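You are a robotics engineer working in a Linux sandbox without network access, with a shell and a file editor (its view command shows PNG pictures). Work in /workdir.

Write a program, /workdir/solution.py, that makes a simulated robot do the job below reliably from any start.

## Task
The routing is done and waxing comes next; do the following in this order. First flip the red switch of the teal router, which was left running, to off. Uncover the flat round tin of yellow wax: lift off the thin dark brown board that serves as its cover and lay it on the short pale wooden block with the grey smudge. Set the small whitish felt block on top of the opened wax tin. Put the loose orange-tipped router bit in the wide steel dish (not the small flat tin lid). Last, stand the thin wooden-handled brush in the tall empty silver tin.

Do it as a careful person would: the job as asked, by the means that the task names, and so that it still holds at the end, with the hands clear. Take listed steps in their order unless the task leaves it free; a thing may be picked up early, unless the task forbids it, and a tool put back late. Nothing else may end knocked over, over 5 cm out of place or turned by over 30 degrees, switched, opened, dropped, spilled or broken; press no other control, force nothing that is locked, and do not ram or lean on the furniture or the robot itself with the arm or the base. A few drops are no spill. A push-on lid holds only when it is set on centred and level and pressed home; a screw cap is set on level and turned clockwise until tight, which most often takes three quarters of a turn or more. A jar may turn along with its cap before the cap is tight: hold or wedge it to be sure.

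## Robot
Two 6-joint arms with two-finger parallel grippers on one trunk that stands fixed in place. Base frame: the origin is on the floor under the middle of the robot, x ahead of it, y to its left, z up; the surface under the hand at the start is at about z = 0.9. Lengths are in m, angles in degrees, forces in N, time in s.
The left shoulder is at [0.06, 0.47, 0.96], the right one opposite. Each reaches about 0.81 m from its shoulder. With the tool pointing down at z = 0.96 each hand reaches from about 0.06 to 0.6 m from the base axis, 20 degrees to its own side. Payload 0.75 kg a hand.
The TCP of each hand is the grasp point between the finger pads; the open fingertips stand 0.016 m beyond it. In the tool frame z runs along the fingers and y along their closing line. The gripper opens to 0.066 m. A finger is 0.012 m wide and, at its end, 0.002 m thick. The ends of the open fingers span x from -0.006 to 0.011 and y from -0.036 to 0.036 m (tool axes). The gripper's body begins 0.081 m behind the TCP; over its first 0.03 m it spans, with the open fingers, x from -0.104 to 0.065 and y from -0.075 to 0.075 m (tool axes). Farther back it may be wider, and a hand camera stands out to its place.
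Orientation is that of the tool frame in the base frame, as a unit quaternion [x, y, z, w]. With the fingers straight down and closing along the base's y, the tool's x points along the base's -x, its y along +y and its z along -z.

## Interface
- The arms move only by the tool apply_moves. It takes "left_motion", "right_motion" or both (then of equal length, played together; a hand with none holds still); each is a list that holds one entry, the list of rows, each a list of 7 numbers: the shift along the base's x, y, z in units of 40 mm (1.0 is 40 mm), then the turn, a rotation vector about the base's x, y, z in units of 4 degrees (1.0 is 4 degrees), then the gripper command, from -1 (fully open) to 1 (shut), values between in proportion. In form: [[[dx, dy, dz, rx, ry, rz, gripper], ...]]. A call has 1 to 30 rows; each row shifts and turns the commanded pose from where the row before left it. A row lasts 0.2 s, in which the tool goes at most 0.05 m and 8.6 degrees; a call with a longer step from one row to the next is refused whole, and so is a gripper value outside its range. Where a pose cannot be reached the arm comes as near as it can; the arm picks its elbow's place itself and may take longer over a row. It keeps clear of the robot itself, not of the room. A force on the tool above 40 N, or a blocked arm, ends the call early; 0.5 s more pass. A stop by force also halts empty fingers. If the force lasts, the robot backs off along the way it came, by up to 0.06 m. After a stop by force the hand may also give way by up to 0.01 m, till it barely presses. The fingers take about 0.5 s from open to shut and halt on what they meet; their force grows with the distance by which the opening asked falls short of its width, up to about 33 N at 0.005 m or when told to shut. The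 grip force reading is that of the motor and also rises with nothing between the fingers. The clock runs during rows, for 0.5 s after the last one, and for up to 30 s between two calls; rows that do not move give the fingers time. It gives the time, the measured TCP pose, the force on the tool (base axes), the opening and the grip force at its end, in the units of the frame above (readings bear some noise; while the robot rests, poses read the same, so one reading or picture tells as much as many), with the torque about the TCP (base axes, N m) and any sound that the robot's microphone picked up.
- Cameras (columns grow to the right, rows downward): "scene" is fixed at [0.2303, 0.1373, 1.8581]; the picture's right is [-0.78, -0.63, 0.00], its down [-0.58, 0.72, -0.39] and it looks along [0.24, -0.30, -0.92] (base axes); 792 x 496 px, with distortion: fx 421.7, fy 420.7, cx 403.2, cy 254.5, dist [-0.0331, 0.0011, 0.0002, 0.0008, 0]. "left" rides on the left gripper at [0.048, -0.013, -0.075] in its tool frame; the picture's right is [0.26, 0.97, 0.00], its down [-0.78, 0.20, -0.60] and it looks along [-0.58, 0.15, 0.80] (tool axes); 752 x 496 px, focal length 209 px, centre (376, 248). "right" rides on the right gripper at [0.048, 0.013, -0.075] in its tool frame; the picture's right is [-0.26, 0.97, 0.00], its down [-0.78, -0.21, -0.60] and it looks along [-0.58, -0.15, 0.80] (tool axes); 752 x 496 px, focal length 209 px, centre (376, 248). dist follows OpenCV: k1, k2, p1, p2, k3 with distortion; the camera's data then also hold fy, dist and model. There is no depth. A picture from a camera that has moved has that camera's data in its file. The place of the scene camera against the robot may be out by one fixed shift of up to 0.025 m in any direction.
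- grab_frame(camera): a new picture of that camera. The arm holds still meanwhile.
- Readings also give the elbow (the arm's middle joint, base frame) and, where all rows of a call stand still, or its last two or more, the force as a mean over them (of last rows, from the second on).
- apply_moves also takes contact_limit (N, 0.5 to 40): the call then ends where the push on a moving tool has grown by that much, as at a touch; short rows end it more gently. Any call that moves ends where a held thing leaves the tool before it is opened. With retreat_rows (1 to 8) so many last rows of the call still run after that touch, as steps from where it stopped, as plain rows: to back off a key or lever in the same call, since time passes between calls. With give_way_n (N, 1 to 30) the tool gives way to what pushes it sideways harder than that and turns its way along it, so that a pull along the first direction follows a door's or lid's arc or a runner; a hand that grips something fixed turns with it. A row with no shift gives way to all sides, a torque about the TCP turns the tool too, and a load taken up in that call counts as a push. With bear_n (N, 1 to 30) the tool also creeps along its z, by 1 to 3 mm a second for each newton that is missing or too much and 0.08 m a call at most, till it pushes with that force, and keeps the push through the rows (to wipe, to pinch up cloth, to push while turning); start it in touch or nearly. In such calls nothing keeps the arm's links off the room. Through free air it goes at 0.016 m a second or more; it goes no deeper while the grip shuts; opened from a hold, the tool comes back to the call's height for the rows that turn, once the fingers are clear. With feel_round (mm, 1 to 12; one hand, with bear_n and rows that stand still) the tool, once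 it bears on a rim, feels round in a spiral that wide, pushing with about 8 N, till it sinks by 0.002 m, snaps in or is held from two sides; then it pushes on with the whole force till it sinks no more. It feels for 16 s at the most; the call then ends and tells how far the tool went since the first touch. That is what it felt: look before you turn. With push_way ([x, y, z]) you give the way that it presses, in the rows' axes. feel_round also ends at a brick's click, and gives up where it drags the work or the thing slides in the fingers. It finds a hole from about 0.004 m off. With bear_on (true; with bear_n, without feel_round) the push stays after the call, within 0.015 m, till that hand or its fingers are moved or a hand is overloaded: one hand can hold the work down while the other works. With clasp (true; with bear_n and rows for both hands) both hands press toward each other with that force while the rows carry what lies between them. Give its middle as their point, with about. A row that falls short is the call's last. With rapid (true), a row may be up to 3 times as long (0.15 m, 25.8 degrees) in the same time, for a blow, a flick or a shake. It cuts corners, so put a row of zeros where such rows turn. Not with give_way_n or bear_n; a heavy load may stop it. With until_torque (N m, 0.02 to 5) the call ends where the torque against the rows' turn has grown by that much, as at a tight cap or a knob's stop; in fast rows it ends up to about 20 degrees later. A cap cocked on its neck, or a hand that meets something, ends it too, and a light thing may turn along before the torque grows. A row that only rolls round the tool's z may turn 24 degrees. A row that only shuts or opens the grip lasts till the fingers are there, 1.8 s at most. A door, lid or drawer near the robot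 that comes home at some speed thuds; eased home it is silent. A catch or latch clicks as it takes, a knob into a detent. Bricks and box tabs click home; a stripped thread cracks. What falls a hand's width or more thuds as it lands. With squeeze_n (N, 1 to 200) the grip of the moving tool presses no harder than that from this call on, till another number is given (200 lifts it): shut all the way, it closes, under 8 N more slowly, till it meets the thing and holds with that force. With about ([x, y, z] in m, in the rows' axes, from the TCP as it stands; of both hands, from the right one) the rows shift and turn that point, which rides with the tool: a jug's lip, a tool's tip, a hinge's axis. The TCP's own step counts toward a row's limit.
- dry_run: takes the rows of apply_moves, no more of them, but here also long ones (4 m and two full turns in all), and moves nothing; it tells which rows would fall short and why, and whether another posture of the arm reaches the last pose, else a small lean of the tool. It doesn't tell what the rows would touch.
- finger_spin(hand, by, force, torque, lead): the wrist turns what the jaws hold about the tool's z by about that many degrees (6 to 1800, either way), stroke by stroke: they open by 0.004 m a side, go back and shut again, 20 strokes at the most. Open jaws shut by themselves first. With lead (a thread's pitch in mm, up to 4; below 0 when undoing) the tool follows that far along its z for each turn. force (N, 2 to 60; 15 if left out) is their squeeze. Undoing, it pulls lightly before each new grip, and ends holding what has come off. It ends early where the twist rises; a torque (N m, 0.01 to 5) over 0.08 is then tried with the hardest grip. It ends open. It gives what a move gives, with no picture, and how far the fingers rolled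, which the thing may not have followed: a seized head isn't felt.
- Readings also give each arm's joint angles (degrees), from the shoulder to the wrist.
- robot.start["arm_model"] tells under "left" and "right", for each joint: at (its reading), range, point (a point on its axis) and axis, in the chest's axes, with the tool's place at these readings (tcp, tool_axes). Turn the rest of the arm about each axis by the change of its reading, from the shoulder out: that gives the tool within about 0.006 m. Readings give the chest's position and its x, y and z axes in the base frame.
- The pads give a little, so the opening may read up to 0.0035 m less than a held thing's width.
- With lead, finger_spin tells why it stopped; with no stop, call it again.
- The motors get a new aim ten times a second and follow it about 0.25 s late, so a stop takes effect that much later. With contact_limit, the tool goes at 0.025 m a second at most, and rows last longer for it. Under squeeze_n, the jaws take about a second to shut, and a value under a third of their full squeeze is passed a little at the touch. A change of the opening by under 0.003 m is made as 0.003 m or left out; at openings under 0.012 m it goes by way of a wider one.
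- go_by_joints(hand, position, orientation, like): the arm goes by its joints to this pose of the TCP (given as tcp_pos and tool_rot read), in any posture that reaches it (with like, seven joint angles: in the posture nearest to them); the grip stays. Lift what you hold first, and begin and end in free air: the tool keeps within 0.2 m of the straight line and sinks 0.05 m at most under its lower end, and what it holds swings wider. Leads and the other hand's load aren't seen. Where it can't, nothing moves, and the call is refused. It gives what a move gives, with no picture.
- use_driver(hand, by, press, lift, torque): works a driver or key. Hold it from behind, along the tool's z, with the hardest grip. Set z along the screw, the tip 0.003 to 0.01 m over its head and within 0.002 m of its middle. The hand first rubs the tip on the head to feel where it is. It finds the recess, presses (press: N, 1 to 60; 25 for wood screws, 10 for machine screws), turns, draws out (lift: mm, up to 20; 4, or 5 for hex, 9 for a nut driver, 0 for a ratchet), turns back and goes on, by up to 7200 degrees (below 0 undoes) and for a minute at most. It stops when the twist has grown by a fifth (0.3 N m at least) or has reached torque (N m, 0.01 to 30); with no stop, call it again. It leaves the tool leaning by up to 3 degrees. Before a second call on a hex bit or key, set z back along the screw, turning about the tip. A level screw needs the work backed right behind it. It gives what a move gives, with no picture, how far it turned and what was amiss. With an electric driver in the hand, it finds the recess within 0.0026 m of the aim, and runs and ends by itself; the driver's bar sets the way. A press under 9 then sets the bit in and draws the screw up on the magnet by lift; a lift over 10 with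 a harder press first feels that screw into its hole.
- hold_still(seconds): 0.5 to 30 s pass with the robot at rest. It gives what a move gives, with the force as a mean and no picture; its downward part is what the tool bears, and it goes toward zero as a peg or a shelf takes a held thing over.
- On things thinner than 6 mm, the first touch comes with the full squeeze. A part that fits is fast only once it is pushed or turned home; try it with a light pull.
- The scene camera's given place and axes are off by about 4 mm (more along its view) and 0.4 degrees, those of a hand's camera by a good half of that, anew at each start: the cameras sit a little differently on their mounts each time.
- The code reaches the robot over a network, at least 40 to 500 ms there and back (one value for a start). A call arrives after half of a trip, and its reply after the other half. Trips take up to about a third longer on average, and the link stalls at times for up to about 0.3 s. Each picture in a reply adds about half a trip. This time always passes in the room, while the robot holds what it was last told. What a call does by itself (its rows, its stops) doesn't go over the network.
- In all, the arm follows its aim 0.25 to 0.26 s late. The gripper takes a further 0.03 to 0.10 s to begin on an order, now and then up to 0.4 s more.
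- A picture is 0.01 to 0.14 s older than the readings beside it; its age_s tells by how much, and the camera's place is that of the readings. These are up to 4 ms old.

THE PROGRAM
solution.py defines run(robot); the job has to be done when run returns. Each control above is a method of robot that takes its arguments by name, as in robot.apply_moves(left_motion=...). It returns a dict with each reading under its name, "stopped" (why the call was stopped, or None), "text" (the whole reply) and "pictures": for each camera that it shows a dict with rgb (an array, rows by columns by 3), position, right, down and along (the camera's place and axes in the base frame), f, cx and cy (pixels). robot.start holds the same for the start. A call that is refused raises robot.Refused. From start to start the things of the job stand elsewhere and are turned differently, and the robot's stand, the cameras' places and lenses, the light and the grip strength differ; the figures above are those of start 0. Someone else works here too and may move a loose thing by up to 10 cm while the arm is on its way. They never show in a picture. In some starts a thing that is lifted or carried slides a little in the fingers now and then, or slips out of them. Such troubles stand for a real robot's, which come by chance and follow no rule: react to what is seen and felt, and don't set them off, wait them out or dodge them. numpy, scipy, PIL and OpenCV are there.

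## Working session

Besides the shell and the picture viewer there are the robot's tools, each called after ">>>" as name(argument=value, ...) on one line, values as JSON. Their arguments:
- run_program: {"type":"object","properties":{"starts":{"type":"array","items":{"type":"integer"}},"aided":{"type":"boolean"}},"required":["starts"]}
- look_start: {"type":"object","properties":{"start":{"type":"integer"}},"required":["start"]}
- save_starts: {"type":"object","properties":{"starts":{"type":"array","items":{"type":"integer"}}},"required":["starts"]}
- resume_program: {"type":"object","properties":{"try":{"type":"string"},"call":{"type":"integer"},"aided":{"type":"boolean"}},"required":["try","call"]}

Start 0 reads:
t: 0.0
left_tcp_pos: [0.279, 0.0849, 1.1698]
left_tool_rot: [0.001, 1.0, -0.011, 0.006]
left_contact_force: [1.9, -2.6, 1.4]
left_wrist_torque: [-0.05, -0.12, 0.04]
left_opening: 0.0659
left_grip_force: 0.1
left_joint angles: [60.4, 27.7, 0.0, 27.4, 0.0, 123.6, 60.2]
left_elbow: [0.1551, 0.303, 1.1981]
right_tcp_pos: [0.2929, -0.1994, 1.1723]
right_tool_rot: [0.0, 1.0, -0.004, -0.003]
right_contact_force: [-0.8, -1.2, -0.8]
right_wrist_torque: [0.05, -0.07, -0.01]
right_opening: 0.0659
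right_grip_force: 0.1
right_joint angles: [49.3, 4.5, 0.0, 62.3, -0.1, 113.7, 49.2]
right_elbow: [0.114, -0.407, 1.254]
chest position: [-0.0001, -0.0, 0.96]
chest axes: [[1.0, -0.0002, 0.0], [0.0002, 1.0, 0.0], [0.0, 0.0, 1.0]]
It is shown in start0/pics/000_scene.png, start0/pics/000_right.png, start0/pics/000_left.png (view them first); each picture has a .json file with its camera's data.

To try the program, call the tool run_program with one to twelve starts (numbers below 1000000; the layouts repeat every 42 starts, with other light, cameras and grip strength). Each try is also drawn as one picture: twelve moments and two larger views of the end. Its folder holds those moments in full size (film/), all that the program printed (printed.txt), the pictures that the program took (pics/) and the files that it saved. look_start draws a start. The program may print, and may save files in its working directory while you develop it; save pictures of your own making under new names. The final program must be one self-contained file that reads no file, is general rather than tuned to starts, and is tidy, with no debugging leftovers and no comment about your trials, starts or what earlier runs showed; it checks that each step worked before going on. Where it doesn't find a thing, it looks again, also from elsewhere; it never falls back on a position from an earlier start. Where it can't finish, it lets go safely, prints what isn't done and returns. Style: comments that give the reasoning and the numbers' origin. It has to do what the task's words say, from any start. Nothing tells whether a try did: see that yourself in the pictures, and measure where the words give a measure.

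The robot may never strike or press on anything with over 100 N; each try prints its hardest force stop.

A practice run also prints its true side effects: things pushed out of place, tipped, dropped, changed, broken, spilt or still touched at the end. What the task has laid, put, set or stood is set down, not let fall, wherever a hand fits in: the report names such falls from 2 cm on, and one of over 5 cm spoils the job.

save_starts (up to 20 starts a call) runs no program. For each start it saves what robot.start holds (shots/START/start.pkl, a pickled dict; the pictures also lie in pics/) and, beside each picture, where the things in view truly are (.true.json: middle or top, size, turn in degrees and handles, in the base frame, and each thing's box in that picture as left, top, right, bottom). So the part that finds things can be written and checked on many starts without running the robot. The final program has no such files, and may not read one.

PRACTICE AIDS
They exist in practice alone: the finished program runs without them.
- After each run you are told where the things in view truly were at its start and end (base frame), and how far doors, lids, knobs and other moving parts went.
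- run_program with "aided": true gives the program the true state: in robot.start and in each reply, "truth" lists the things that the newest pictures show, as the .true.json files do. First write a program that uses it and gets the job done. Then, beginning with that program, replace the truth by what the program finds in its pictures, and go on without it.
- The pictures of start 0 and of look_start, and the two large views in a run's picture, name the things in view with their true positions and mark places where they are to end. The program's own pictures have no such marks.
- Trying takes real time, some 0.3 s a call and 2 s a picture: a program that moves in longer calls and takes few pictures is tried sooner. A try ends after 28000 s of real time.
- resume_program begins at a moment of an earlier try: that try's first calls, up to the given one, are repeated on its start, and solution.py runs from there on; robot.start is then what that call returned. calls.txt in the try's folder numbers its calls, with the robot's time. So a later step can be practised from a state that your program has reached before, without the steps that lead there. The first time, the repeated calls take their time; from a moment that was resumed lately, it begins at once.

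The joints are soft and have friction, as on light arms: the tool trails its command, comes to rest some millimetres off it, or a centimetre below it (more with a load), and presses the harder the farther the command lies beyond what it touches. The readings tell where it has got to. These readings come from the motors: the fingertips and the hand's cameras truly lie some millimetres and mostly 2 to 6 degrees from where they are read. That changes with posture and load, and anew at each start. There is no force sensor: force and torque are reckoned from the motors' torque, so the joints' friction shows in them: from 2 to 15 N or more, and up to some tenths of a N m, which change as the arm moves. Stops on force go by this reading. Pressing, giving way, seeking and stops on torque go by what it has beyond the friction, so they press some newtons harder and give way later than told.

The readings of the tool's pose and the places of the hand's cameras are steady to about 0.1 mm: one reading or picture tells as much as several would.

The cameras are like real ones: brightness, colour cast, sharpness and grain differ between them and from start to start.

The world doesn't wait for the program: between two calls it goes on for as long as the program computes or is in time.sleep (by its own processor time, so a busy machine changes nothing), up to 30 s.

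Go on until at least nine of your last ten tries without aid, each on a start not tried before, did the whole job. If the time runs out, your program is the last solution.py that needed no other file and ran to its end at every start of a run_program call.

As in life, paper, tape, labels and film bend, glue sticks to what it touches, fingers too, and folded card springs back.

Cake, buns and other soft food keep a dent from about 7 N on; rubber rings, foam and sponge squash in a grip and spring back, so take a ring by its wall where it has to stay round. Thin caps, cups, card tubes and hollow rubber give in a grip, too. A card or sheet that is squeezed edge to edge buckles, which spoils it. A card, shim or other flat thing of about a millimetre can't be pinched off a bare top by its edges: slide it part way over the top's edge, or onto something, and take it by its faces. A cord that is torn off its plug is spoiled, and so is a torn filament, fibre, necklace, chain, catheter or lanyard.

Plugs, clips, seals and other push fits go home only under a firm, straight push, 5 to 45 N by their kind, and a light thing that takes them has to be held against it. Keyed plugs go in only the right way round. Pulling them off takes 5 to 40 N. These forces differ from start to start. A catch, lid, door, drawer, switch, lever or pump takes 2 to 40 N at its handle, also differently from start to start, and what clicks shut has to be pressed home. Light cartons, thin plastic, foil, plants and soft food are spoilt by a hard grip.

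```bash
cd /workdir; ls -laR . | head -50; nproc; free -g; python3 -c "import sys, numpy, scipy, cv2, PIL; print(sys.version, numpy.__version__, scipy.__version__, cv2.__version__, PIL.__version__)"; pip list 2>/dev/null
```

```text
.:
total 16
drwxr-xr-x  4 agent agent 4096 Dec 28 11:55 .
drwxr-xr-x 22 root  root  4096 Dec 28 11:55 ..
drwxr-xr-x  2 agent agent 4096 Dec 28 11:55 pics
drwxr-xr-x  3 agent agent 4096 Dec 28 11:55 start0

./pics:
total 8
drwxr-xr-x 2 agent agent 4096 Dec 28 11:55 .
drwxr-xr-x 4 agent agent 4096 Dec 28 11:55 ..

./start0:
total 12
drwxr-xr-x 3 agent agent 4096 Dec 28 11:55 .
drwxr-xr-x 4 agent agent 4096 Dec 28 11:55 ..
drwxr-xr-x 2 agent agent 4096 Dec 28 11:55 pics

./start0/pics:
total 1608
drwxr-xr-x 2 agent agent   4096 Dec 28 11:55 .
drwxr-xr-x 3 agent agent   4096 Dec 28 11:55 ..
-rw-r--r-- 1 agent agent    199 Jan  1  1970 000_left.json
-rw-r--r-- 1 agent agent 511595 Jan  1  1970 000_left.png
-rw-r--r-- 1 agent agent    201 Jan  1  1970 000_right.json
-rw-r--r-- 1 agent agent 551294 Jan  1  1970 000_right.png
-rw-r--r-- 1 agent agent    276 Jan  1  1970 000_scene.json
-rw-r--r-- 1 agent agent 558256 Jan  1  1970 000_scene.png
2
               total        used        free      shared  buff/cache   available
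Mem:               3           0           3           0           0           3
Swap:              0           0           0
3.13.15 (main, Aug  5 2026, 12:25:43) [GCC 15.3.0] 2.3.5 1.16.1 4.12.0 12.3.0
```

View /workdir/start0/pics/000_scene.png

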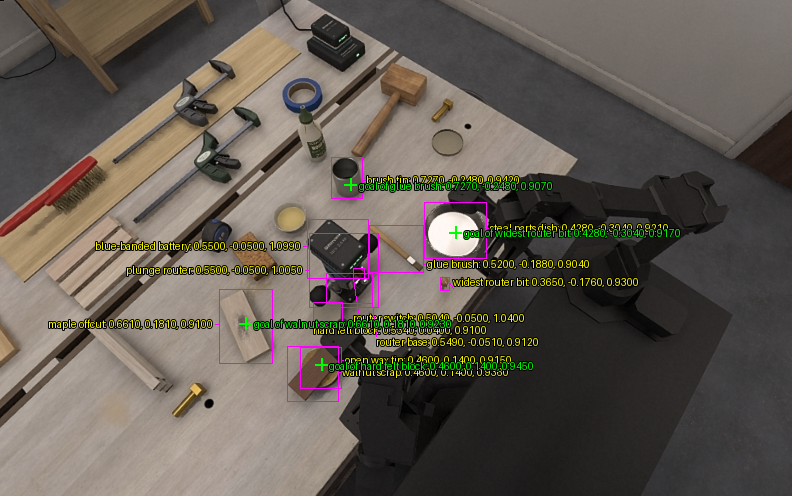

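View /workdir/start0/pics/000_right.png

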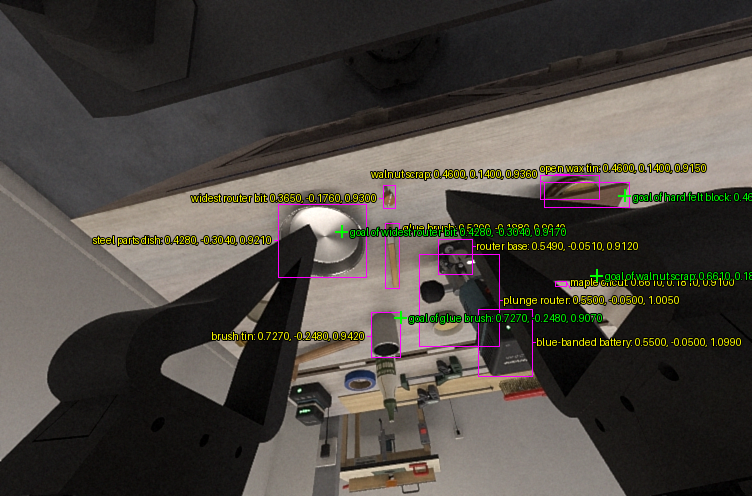

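View /workdir/start0/pics/000_left.png

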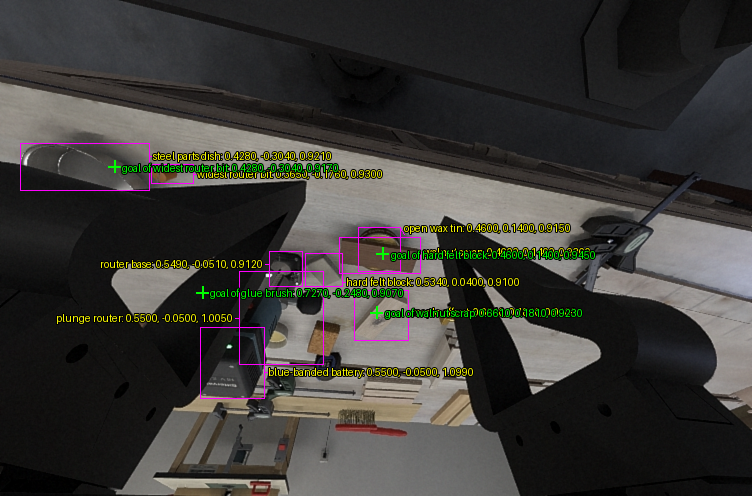

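>>> save_starts(starts=[0,1,2,3,4,5,6,7,8,9,10,11,12,13,14,15,16,17,18,19])

```text
shots/0: start.pkl, pics/000_scene.true.json, pics/000_right.true.json, pics/000_left.true.json
shots/1: start.pkl, pics/000_scene.true.json, pics/000_right.true.json, pics/000_left.true.json
shots/2: start.pkl, pics/000_scene.true.json, pics/000_right.true.json, pics/000_left.true.json
shots/3: start.pkl, pics/000_scene.true.json, pics/000_right.true.json, pics/000_left.true.json
shots/4: start.pkl, pics/000_scene.true.json, pics/000_right.true.json, pics/000_left.true.json
shots/5: start.pkl, pics/000_scene.true.json, pics/000_right.true.json, pics/000_left.true.json
shots/6: start.pkl, pics/000_scene.true.json, pics/000_right.true.json, pics/000_left.true.json
shots/7: start.pkl, pics/000_scene.true.json, pics/000_right.true.json, pics/000_left.true.json
shots/8: start.pkl, pics/000_scene.true.json, pics/000_right.true.json, pics/000_left.true.json
shots/9: start.pkl, pics/000_scene.true.json, pics/000_right.true.json, pics/000_left.true.json
shots/10: start.pkl, pics/000_scene.true.json, pics/000_right.true.json, pics/000_left.true.json
shots/11: start.pkl, pics/000_scene.true.json, pics/000_right.true.json, pics/000_left.true.json
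shots/12: start.pkl, pics/000_scene.true.json, pics/000_right.true.json, pics/000_left.true.json
shots/13: start.pkl, pics/000_scene.true.json, pics/000_right.true.json, pics/000_left.true.json
shots/14: start.pkl, pics/000_scene.true.json, pics/000_right.true.json, pics/000_left.true.json
shots/15: start.pkl, pics/000_scene.true.json, pics/000_right.true.json, pics/000_left.true.json
shots/16: start.pkl, pics/000_scene.true.json, pics/000_right.true.json, pics/000_left.true.json
shots/17: start.pkl, pics/000_scene.true.json, pics/000_right.true.json, pics/000_left.true.json
shots/18: start.pkl, pics/000_scene.true.json, pics/000_right.true.json, pics/000_left.true.json
shots/19: start.pkl, pics/000_scene.true.json, pics/000_right.true.json, pics/000_left.true.json
```

```bash
cd /workdir; cat start0/pics/*.json; ls -R shots | head -30
```

```text
{"position": [0.2305, 0.0743, 1.2449], "right": [-0.2543, 0.9669, -0.0235], "down": [0.7683, 0.2168, 0.6023], "along": [0.5874, 0.1351, -0.7979], "f": 209.4, "cx": 376.0, "cy": 248.0, "age_s": 0.043}{"position": [0.2451, -0.1868, 1.2482], "right": [0.2554, 0.9668, -0.0102], "down": [0.7786, -0.1995, 0.5951], "along": [0.5733, -0.1599, -0.8036], "f": 209.4, "cx": 376.0, "cy": 248.0, "age_s": 0.031}{"position": [0.2303, 0.1373, 1.8581], "right": [-0.7782, -0.6281, 0.0], "down": [-0.579, 0.7174, -0.3873], "along": [0.2433, -0.3014, -0.9219], "f": 421.7, "cx": 403.2, "cy": 254.5, "fy": 420.7, "dist": [-0.0331, 0.0011, 0.0002, 0.0008, 0], "model": "radial", "age_s": 0.042}shots:
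0
1
10
11
12
13
14
15
16
17
18
19
2
3
4
5
6
7
8
9

shots/0:
pics
start.pkl

shots/0/pics:
000_left.json
000_left.png
000_left.true.json
```

```bash
cd /workdir; cat shots/0/pics/000_scene.true.json; echo; python3 -c "
import pickle
d=pickle.load(open('shots/0/start.pkl','rb'))
for k,v in d.items():
    if k=='pictures':
        for c,p in v.items():
            print(c,{a:(b if a!='rgb' else b.shape) for a,b in p.items()})
    else: print(k,':',v)
"
```

```text
{"time_s": 0.0, "things": [{"name": "router switch", "centre": [0.504, -0.05, 1.04], "moves": "turns", "axis": [0.0, 1.0, 0.0], "pivot": [0.514, -0.05, 1.035], "now": 24.0, "shut_open": [-24.0, 24.0], "box": [353, 268, 364, 278]}, {"name": "walnut scrap", "centre": [0.46, 0.14, 0.936], "size": [0.14, 0.05, 0.012], "yaw": -90.0, "tilt": 0, "foot_top_z": [0.93, 0.942], "box": [287, 346, 338, 401]}, {"name": "maple offcut", "centre": [0.661, 0.181, 0.91], "size": [0.16, 0.058, 0.02], "yaw": -21.0, "tilt": 0, "foot_top_z": [0.9, 0.92], "box": [219, 289, 272, 363]}, {"name": "hard felt block", "centre": [0.534, 0.04, 0.91], "size": [0.065, 0.045, 0.02], "yaw": -141.0, "tilt": 0, "foot_top_z": [0.9, 0.92], "box": [313, 302, 342, 324]}, {"name": "open wax tin", "centre": [0.46, 0.14, 0.915], "size": [0.084, 0.084, 0.03], "yaw": -90.0, "tilt": 0, "foot_top_z": [0.9, 0.93], "box": [300, 347, 341, 388]}, {"name": "widest router bit", "centre": [0.365, -0.176, 0.93], "size": [0.018, 0.018, 0.06], "yaw": -23.0, "tilt": 0, "foot_top_z": [0.9, 0.96], "box": [440, 277, 449, 290]}, {"name": "steel parts dish", "centre": [0.428, -0.304, 0.921], "size": [0.15, 0.146, 0.042], "yaw": -176.0, "tilt": 0, "foot_top_z": [0.9, 0.942], "box": [424, 202, 486, 258]}, {"name": "glue brush", "centre": [0.52, -0.188, 0.904], "size": [0.172, 0.015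, 0.009], "yaw": 176.0, "tilt": 0, "foot_top_z": [0.9, 0.909], "box": [369, 225, 423, 272]}, {"name": "brush tin", "centre": [0.727, -0.248, 0.942], "size": [0.068, 0.068, 0.085], "yaw": -32.0, "tilt": 0, "foot_top_z": [0.9, 0.985], "box": [331, 157, 362, 198]}, {"name": "blue-banded battery", "centre": [0.55, -0.05, 1.099], "size": [0.068, 0.1, 0.046], "yaw": -90.0, "tilt": 0, "foot_top_z": [1.076, 1.122], "box": [307, 219, 368, 278]}, {"name": "plunge router", "centre": [0.55, -0.05, 1.005], "size": [0.2, 0.096, 0.142], "yaw": -90.0, "tilt": 0, "foot_top_z": [0.934, 1.076], "handles": [[0.55, 0.03, 0.985], [0.55, -0.13, 0.985]], "box": [309, 233, 378, 307]}, {"name": "router base", "centre": [0.549, -0.051, 0.912], "moves": "slides", "axis": [0.0, 0.0, 1.0], "now": -0.0, "shut_open": [0.0, 0.014], "box": [326, 273, 372, 303]}]}
stopped : None
text : t: 0.0
left_tcp_pos: [0.279, 0.0849, 1.1698]
left_tool_rot: [0.001, 1.0, -0.011, 0.006]
left_contact_force: [1.9, -2.6, 1.4]
left_wrist_torque: [-0.05, -0.12, 0.04]
left_opening: 0.0659
left_grip_force: 0.1
left_joint angles: [60.4, 27.7, 0.0, 27.4, 0.0, 123.6, 60.2]
left_elbow: [0.1551, 0.303, 1.1981]
right_tcp_pos: [0.2929, -0.1994, 1.1723]
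right_tool_rot: [0.0, 1.0, -0.004, -0.003]
right_contact_force: [-0.8, -1.2, -0.8]
right_wrist_torque: [0.05, -0.07, -0.01]
right_opening: 0.0659
right_grip_force: 0.1
right_joint angles: [49.3, 4.5, 0.0, 62.3, -0.1, 113.7, 49.2]
right_elbow: [0.114, -0.407, 1.254]
chest position: [-0.0001, -0.0, 0.96]
chest axes: [[1.0, -0.0002, 0.0], [0.0002, 1.0, 0.0], [0.0, 0.0, 1.0]]
t : 0.0
left_tcp_pos : [0.279, 0.0849, 1.1698]
left_tool_rot : [0.001, 1.0, -0.011, 0.006]
left_contact_force : [1.9, -2.6, 1.4]
left_wrist_torque : [-0.05, -0.12, 0.04]
left_opening : 0.0659
left_grip_force : 0.1
left_joint angles : [60.4, 27.7, 0.0, 27.4, 0.0, 123.6, 60.2]
left_elbow : [0.1551, 0.303, 1.1981]
right_tcp_pos : [0.2929, -0.1994, 1.1723]
right_tool_rot : [0.0, 1.0, -0.004, -0.003]
right_contact_force : [-0.8, -1.2, -0.8]
right_wrist_torque : [0.05, -0.07, -0.01]
right_opening : 0.0659
right_grip_force : 0.1
right_joint angles : [49.3, 4.5, 0.0, 62.3, -0.1, 113.7, 49.2]
right_elbow : [0.114, -0.407, 1.254]
chest position : [-0.0001, -0.0, 0.96]
chest axes : [[1.0, -0.0002, 0.0], [0.0002, 1.0, 0.0], [0.0, 0.0, 1.0]]
scene {'position': array([0.2303, 0.1373, 1.8581]), 'right': array([-0.7782, -0.6281,  0.    ]), 'down': array([-0.579 ,  0.7174, -0.3873]), 'along': array([ 0.2433, -0.3014, -0.9219]), 'f': 421.7, 'cx': 403.2, 'cy': 254.5, 'fy': 420.7, 'dist': array([-0.0331,  0.0011,  0.0002,  0.0008,  0.    ]), 'model': 'radial', 'age_s': 0.042, 'rgb': (496, 792, 3)}
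right {'position': array([ 0.2451, -0.1868,  1.2482]), 'right': array([ 0.2554,  0.9668, -0.0102]), 'down': array([ 0.7786, -0.1995,  0.5951]), 'along': array([ 0.5733, -0.1599, -0.8036]), 'f': 209.4, 'cx': 376.0, 'cy': 248.0, 'age_s': 0.031, 'rgb': (496, 752, 3)}
left {'position': array([0.2305, 0.0743, 1.2449]), 'right': array([-0.2543,  0.9669, -0.0235]), 'down': array([0.7683, 0.2168, 0.6023]), 'along': array([ 0.5874,  0.1351, -0.7979]), 'f': 209.4, 'cx': 376.0, 'cy': 248.0, 'age_s': 0.043, 'rgb': (496, 752, 3)}
arm_model : {'left': {'at': [60.38, 27.7, 0.0, 27.39, 0.01, 123.58, 60.23], 'range': [[-175.0, 175.0], [-104.0, 70.0], [0.0, 0.0], [2.0, 178.0], [-175.0, 175.0], [-105.0, 126.0], [-175.0, 175.0]], 'point': [[0.06, 0.47, -0.0481], [0.06, 0.47, 0.0], [0.06, 0.47, 0.0], [0.155, 0.3029, 0.2379], [0.236, 0.1604, 0.3524], [0.2766, 0.0891, 0.4096], [0.2778, 0.087, 0.3049]], 'axis': [[0.0, 0.0, -1.0], [0.8693, 0.4943, 0.0], [0.0, 0.0, 0.0], [0.8693, 0.4943, 0.0], [-0.4053, 0.7129, -0.5723], [0.8694, 0.4942, -0.0002], [-0.0113, 0.0202, 0.9997]], 'slides': [False, False, False, False, False, False, False], 'tcp': [0.2789, 0.085, 0.2099], 'tool_axes': [[-0.9999, 0.0017, -0.0122], [0.002, 0.9998, -0.0202], [0.0121, -0.0202, -0.9997]]}, 'right': {'at': [49.31, 4.55, 0.0, 62.34, -0.05, 113.72, 49.23], 'range': [[-175.0, 175.0], [-104.0, 70.0], [0.0, 0.0], [2.0, 178.0], [-175.0, 175.0], [-105.0, 126.0], [-175.0, 175.0]], 'point': [[0.06, -0.47, -0.048], [0.06, -0.47, 0.0], [0.06, -0.47, 0.0], [0.1142, -0.407, 0.2943], [0.2341, -0.2675, 0.3728], [0.2941, -0.1977, 0.4121], [0.2935, -0.1986, 0.3074]], 'axis': [[0.0, 0.0, 1.0], [-0.7582, 0.652, 0.0], [0.0, 0.0, 0.0], [-0.7582, 0.652, 0.0], [0.5996, 0.6974, 0.3926], [-0.758, 0.6523, -0.0009], [-0.0062, -0.0086, -0.9999]], 'slides':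 [False, False, False, False, False, False, False], 'tcp': [0.2929, -0.1995, 0.2124], 'tool_axes': [[-1.0, -0.0002, 0.0054], [-0.0003, 1.0, -0.0086], [-0.0054, -0.0086, -0.9999]]}}
```

>>> save_starts(starts=[20,21,22,23,24,25,26,27,28,29,30,31,32,33,34,35,36,37,38,39])

```text
shots/20: start.pkl, pics/000_scene.true.json, pics/000_right.true.json, pics/000_left.true.json
shots/21: start.pkl, pics/000_scene.true.json, pics/000_right.true.json, pics/000_left.true.json
shots/22: start.pkl, pics/000_scene.true.json, pics/000_right.true.json, pics/000_left.true.json
shots/23: start.pkl, pics/000_scene.true.json, pics/000_right.true.json, pics/000_left.true.json
shots/24: start.pkl, pics/000_scene.true.json, pics/000_right.true.json, pics/000_left.true.json
shots/25: start.pkl, pics/000_scene.true.json, pics/000_right.true.json, pics/000_left.true.json
shots/26: start.pkl, pics/000_scene.true.json, pics/000_right.true.json, pics/000_left.true.json
shots/27: start.pkl, pics/000_scene.true.json, pics/000_right.true.json, pics/000_left.true.json
shots/28: start.pkl, pics/000_scene.true.json, pics/000_right.true.json, pics/000_left.true.json
shots/29: start.pkl, pics/000_scene.true.json, pics/000_right.true.json, pics/000_left.true.json
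shots/30: start.pkl, pics/000_scene.true.json, pics/000_right.true.json, pics/000_left.true.json
shots/31: start.pkl, pics/000_scene.true.json, pics/000_right.true.json, pics/000_left.true.json
shots/32: start.pkl, pics/000_scene.true.json, pics/000_right.true.json, pics/000_left.true.json
shots/33: start.pkl, pics/000_scene.true.json, pics/000_right.true.json, pics/000_left.true.json
shots/34: start.pkl, pics/000_scene.true.json, pics/000_right.true.json, pics/000_left.true.json
shots/35: start.pkl, pics/000_scene.true.json, pics/000_right.true.json, pics/000_left.true.json
shots/36: start.pkl, pics/000_scene.true.json, pics/000_right.true.json, pics/000_left.true.json
shots/37: start.pkl, pics/000_scene.true.json, pics/000_right.true.json, pics/000_left.true.json
shots/38: start.pkl, pics/000_scene.true.json, pics/000_right.true.json, pics/000_left.true.json
shots/39: start.pkl, pics/000_scene.true.json, pics/000_right.true.json, pics/000_left.true.json
```

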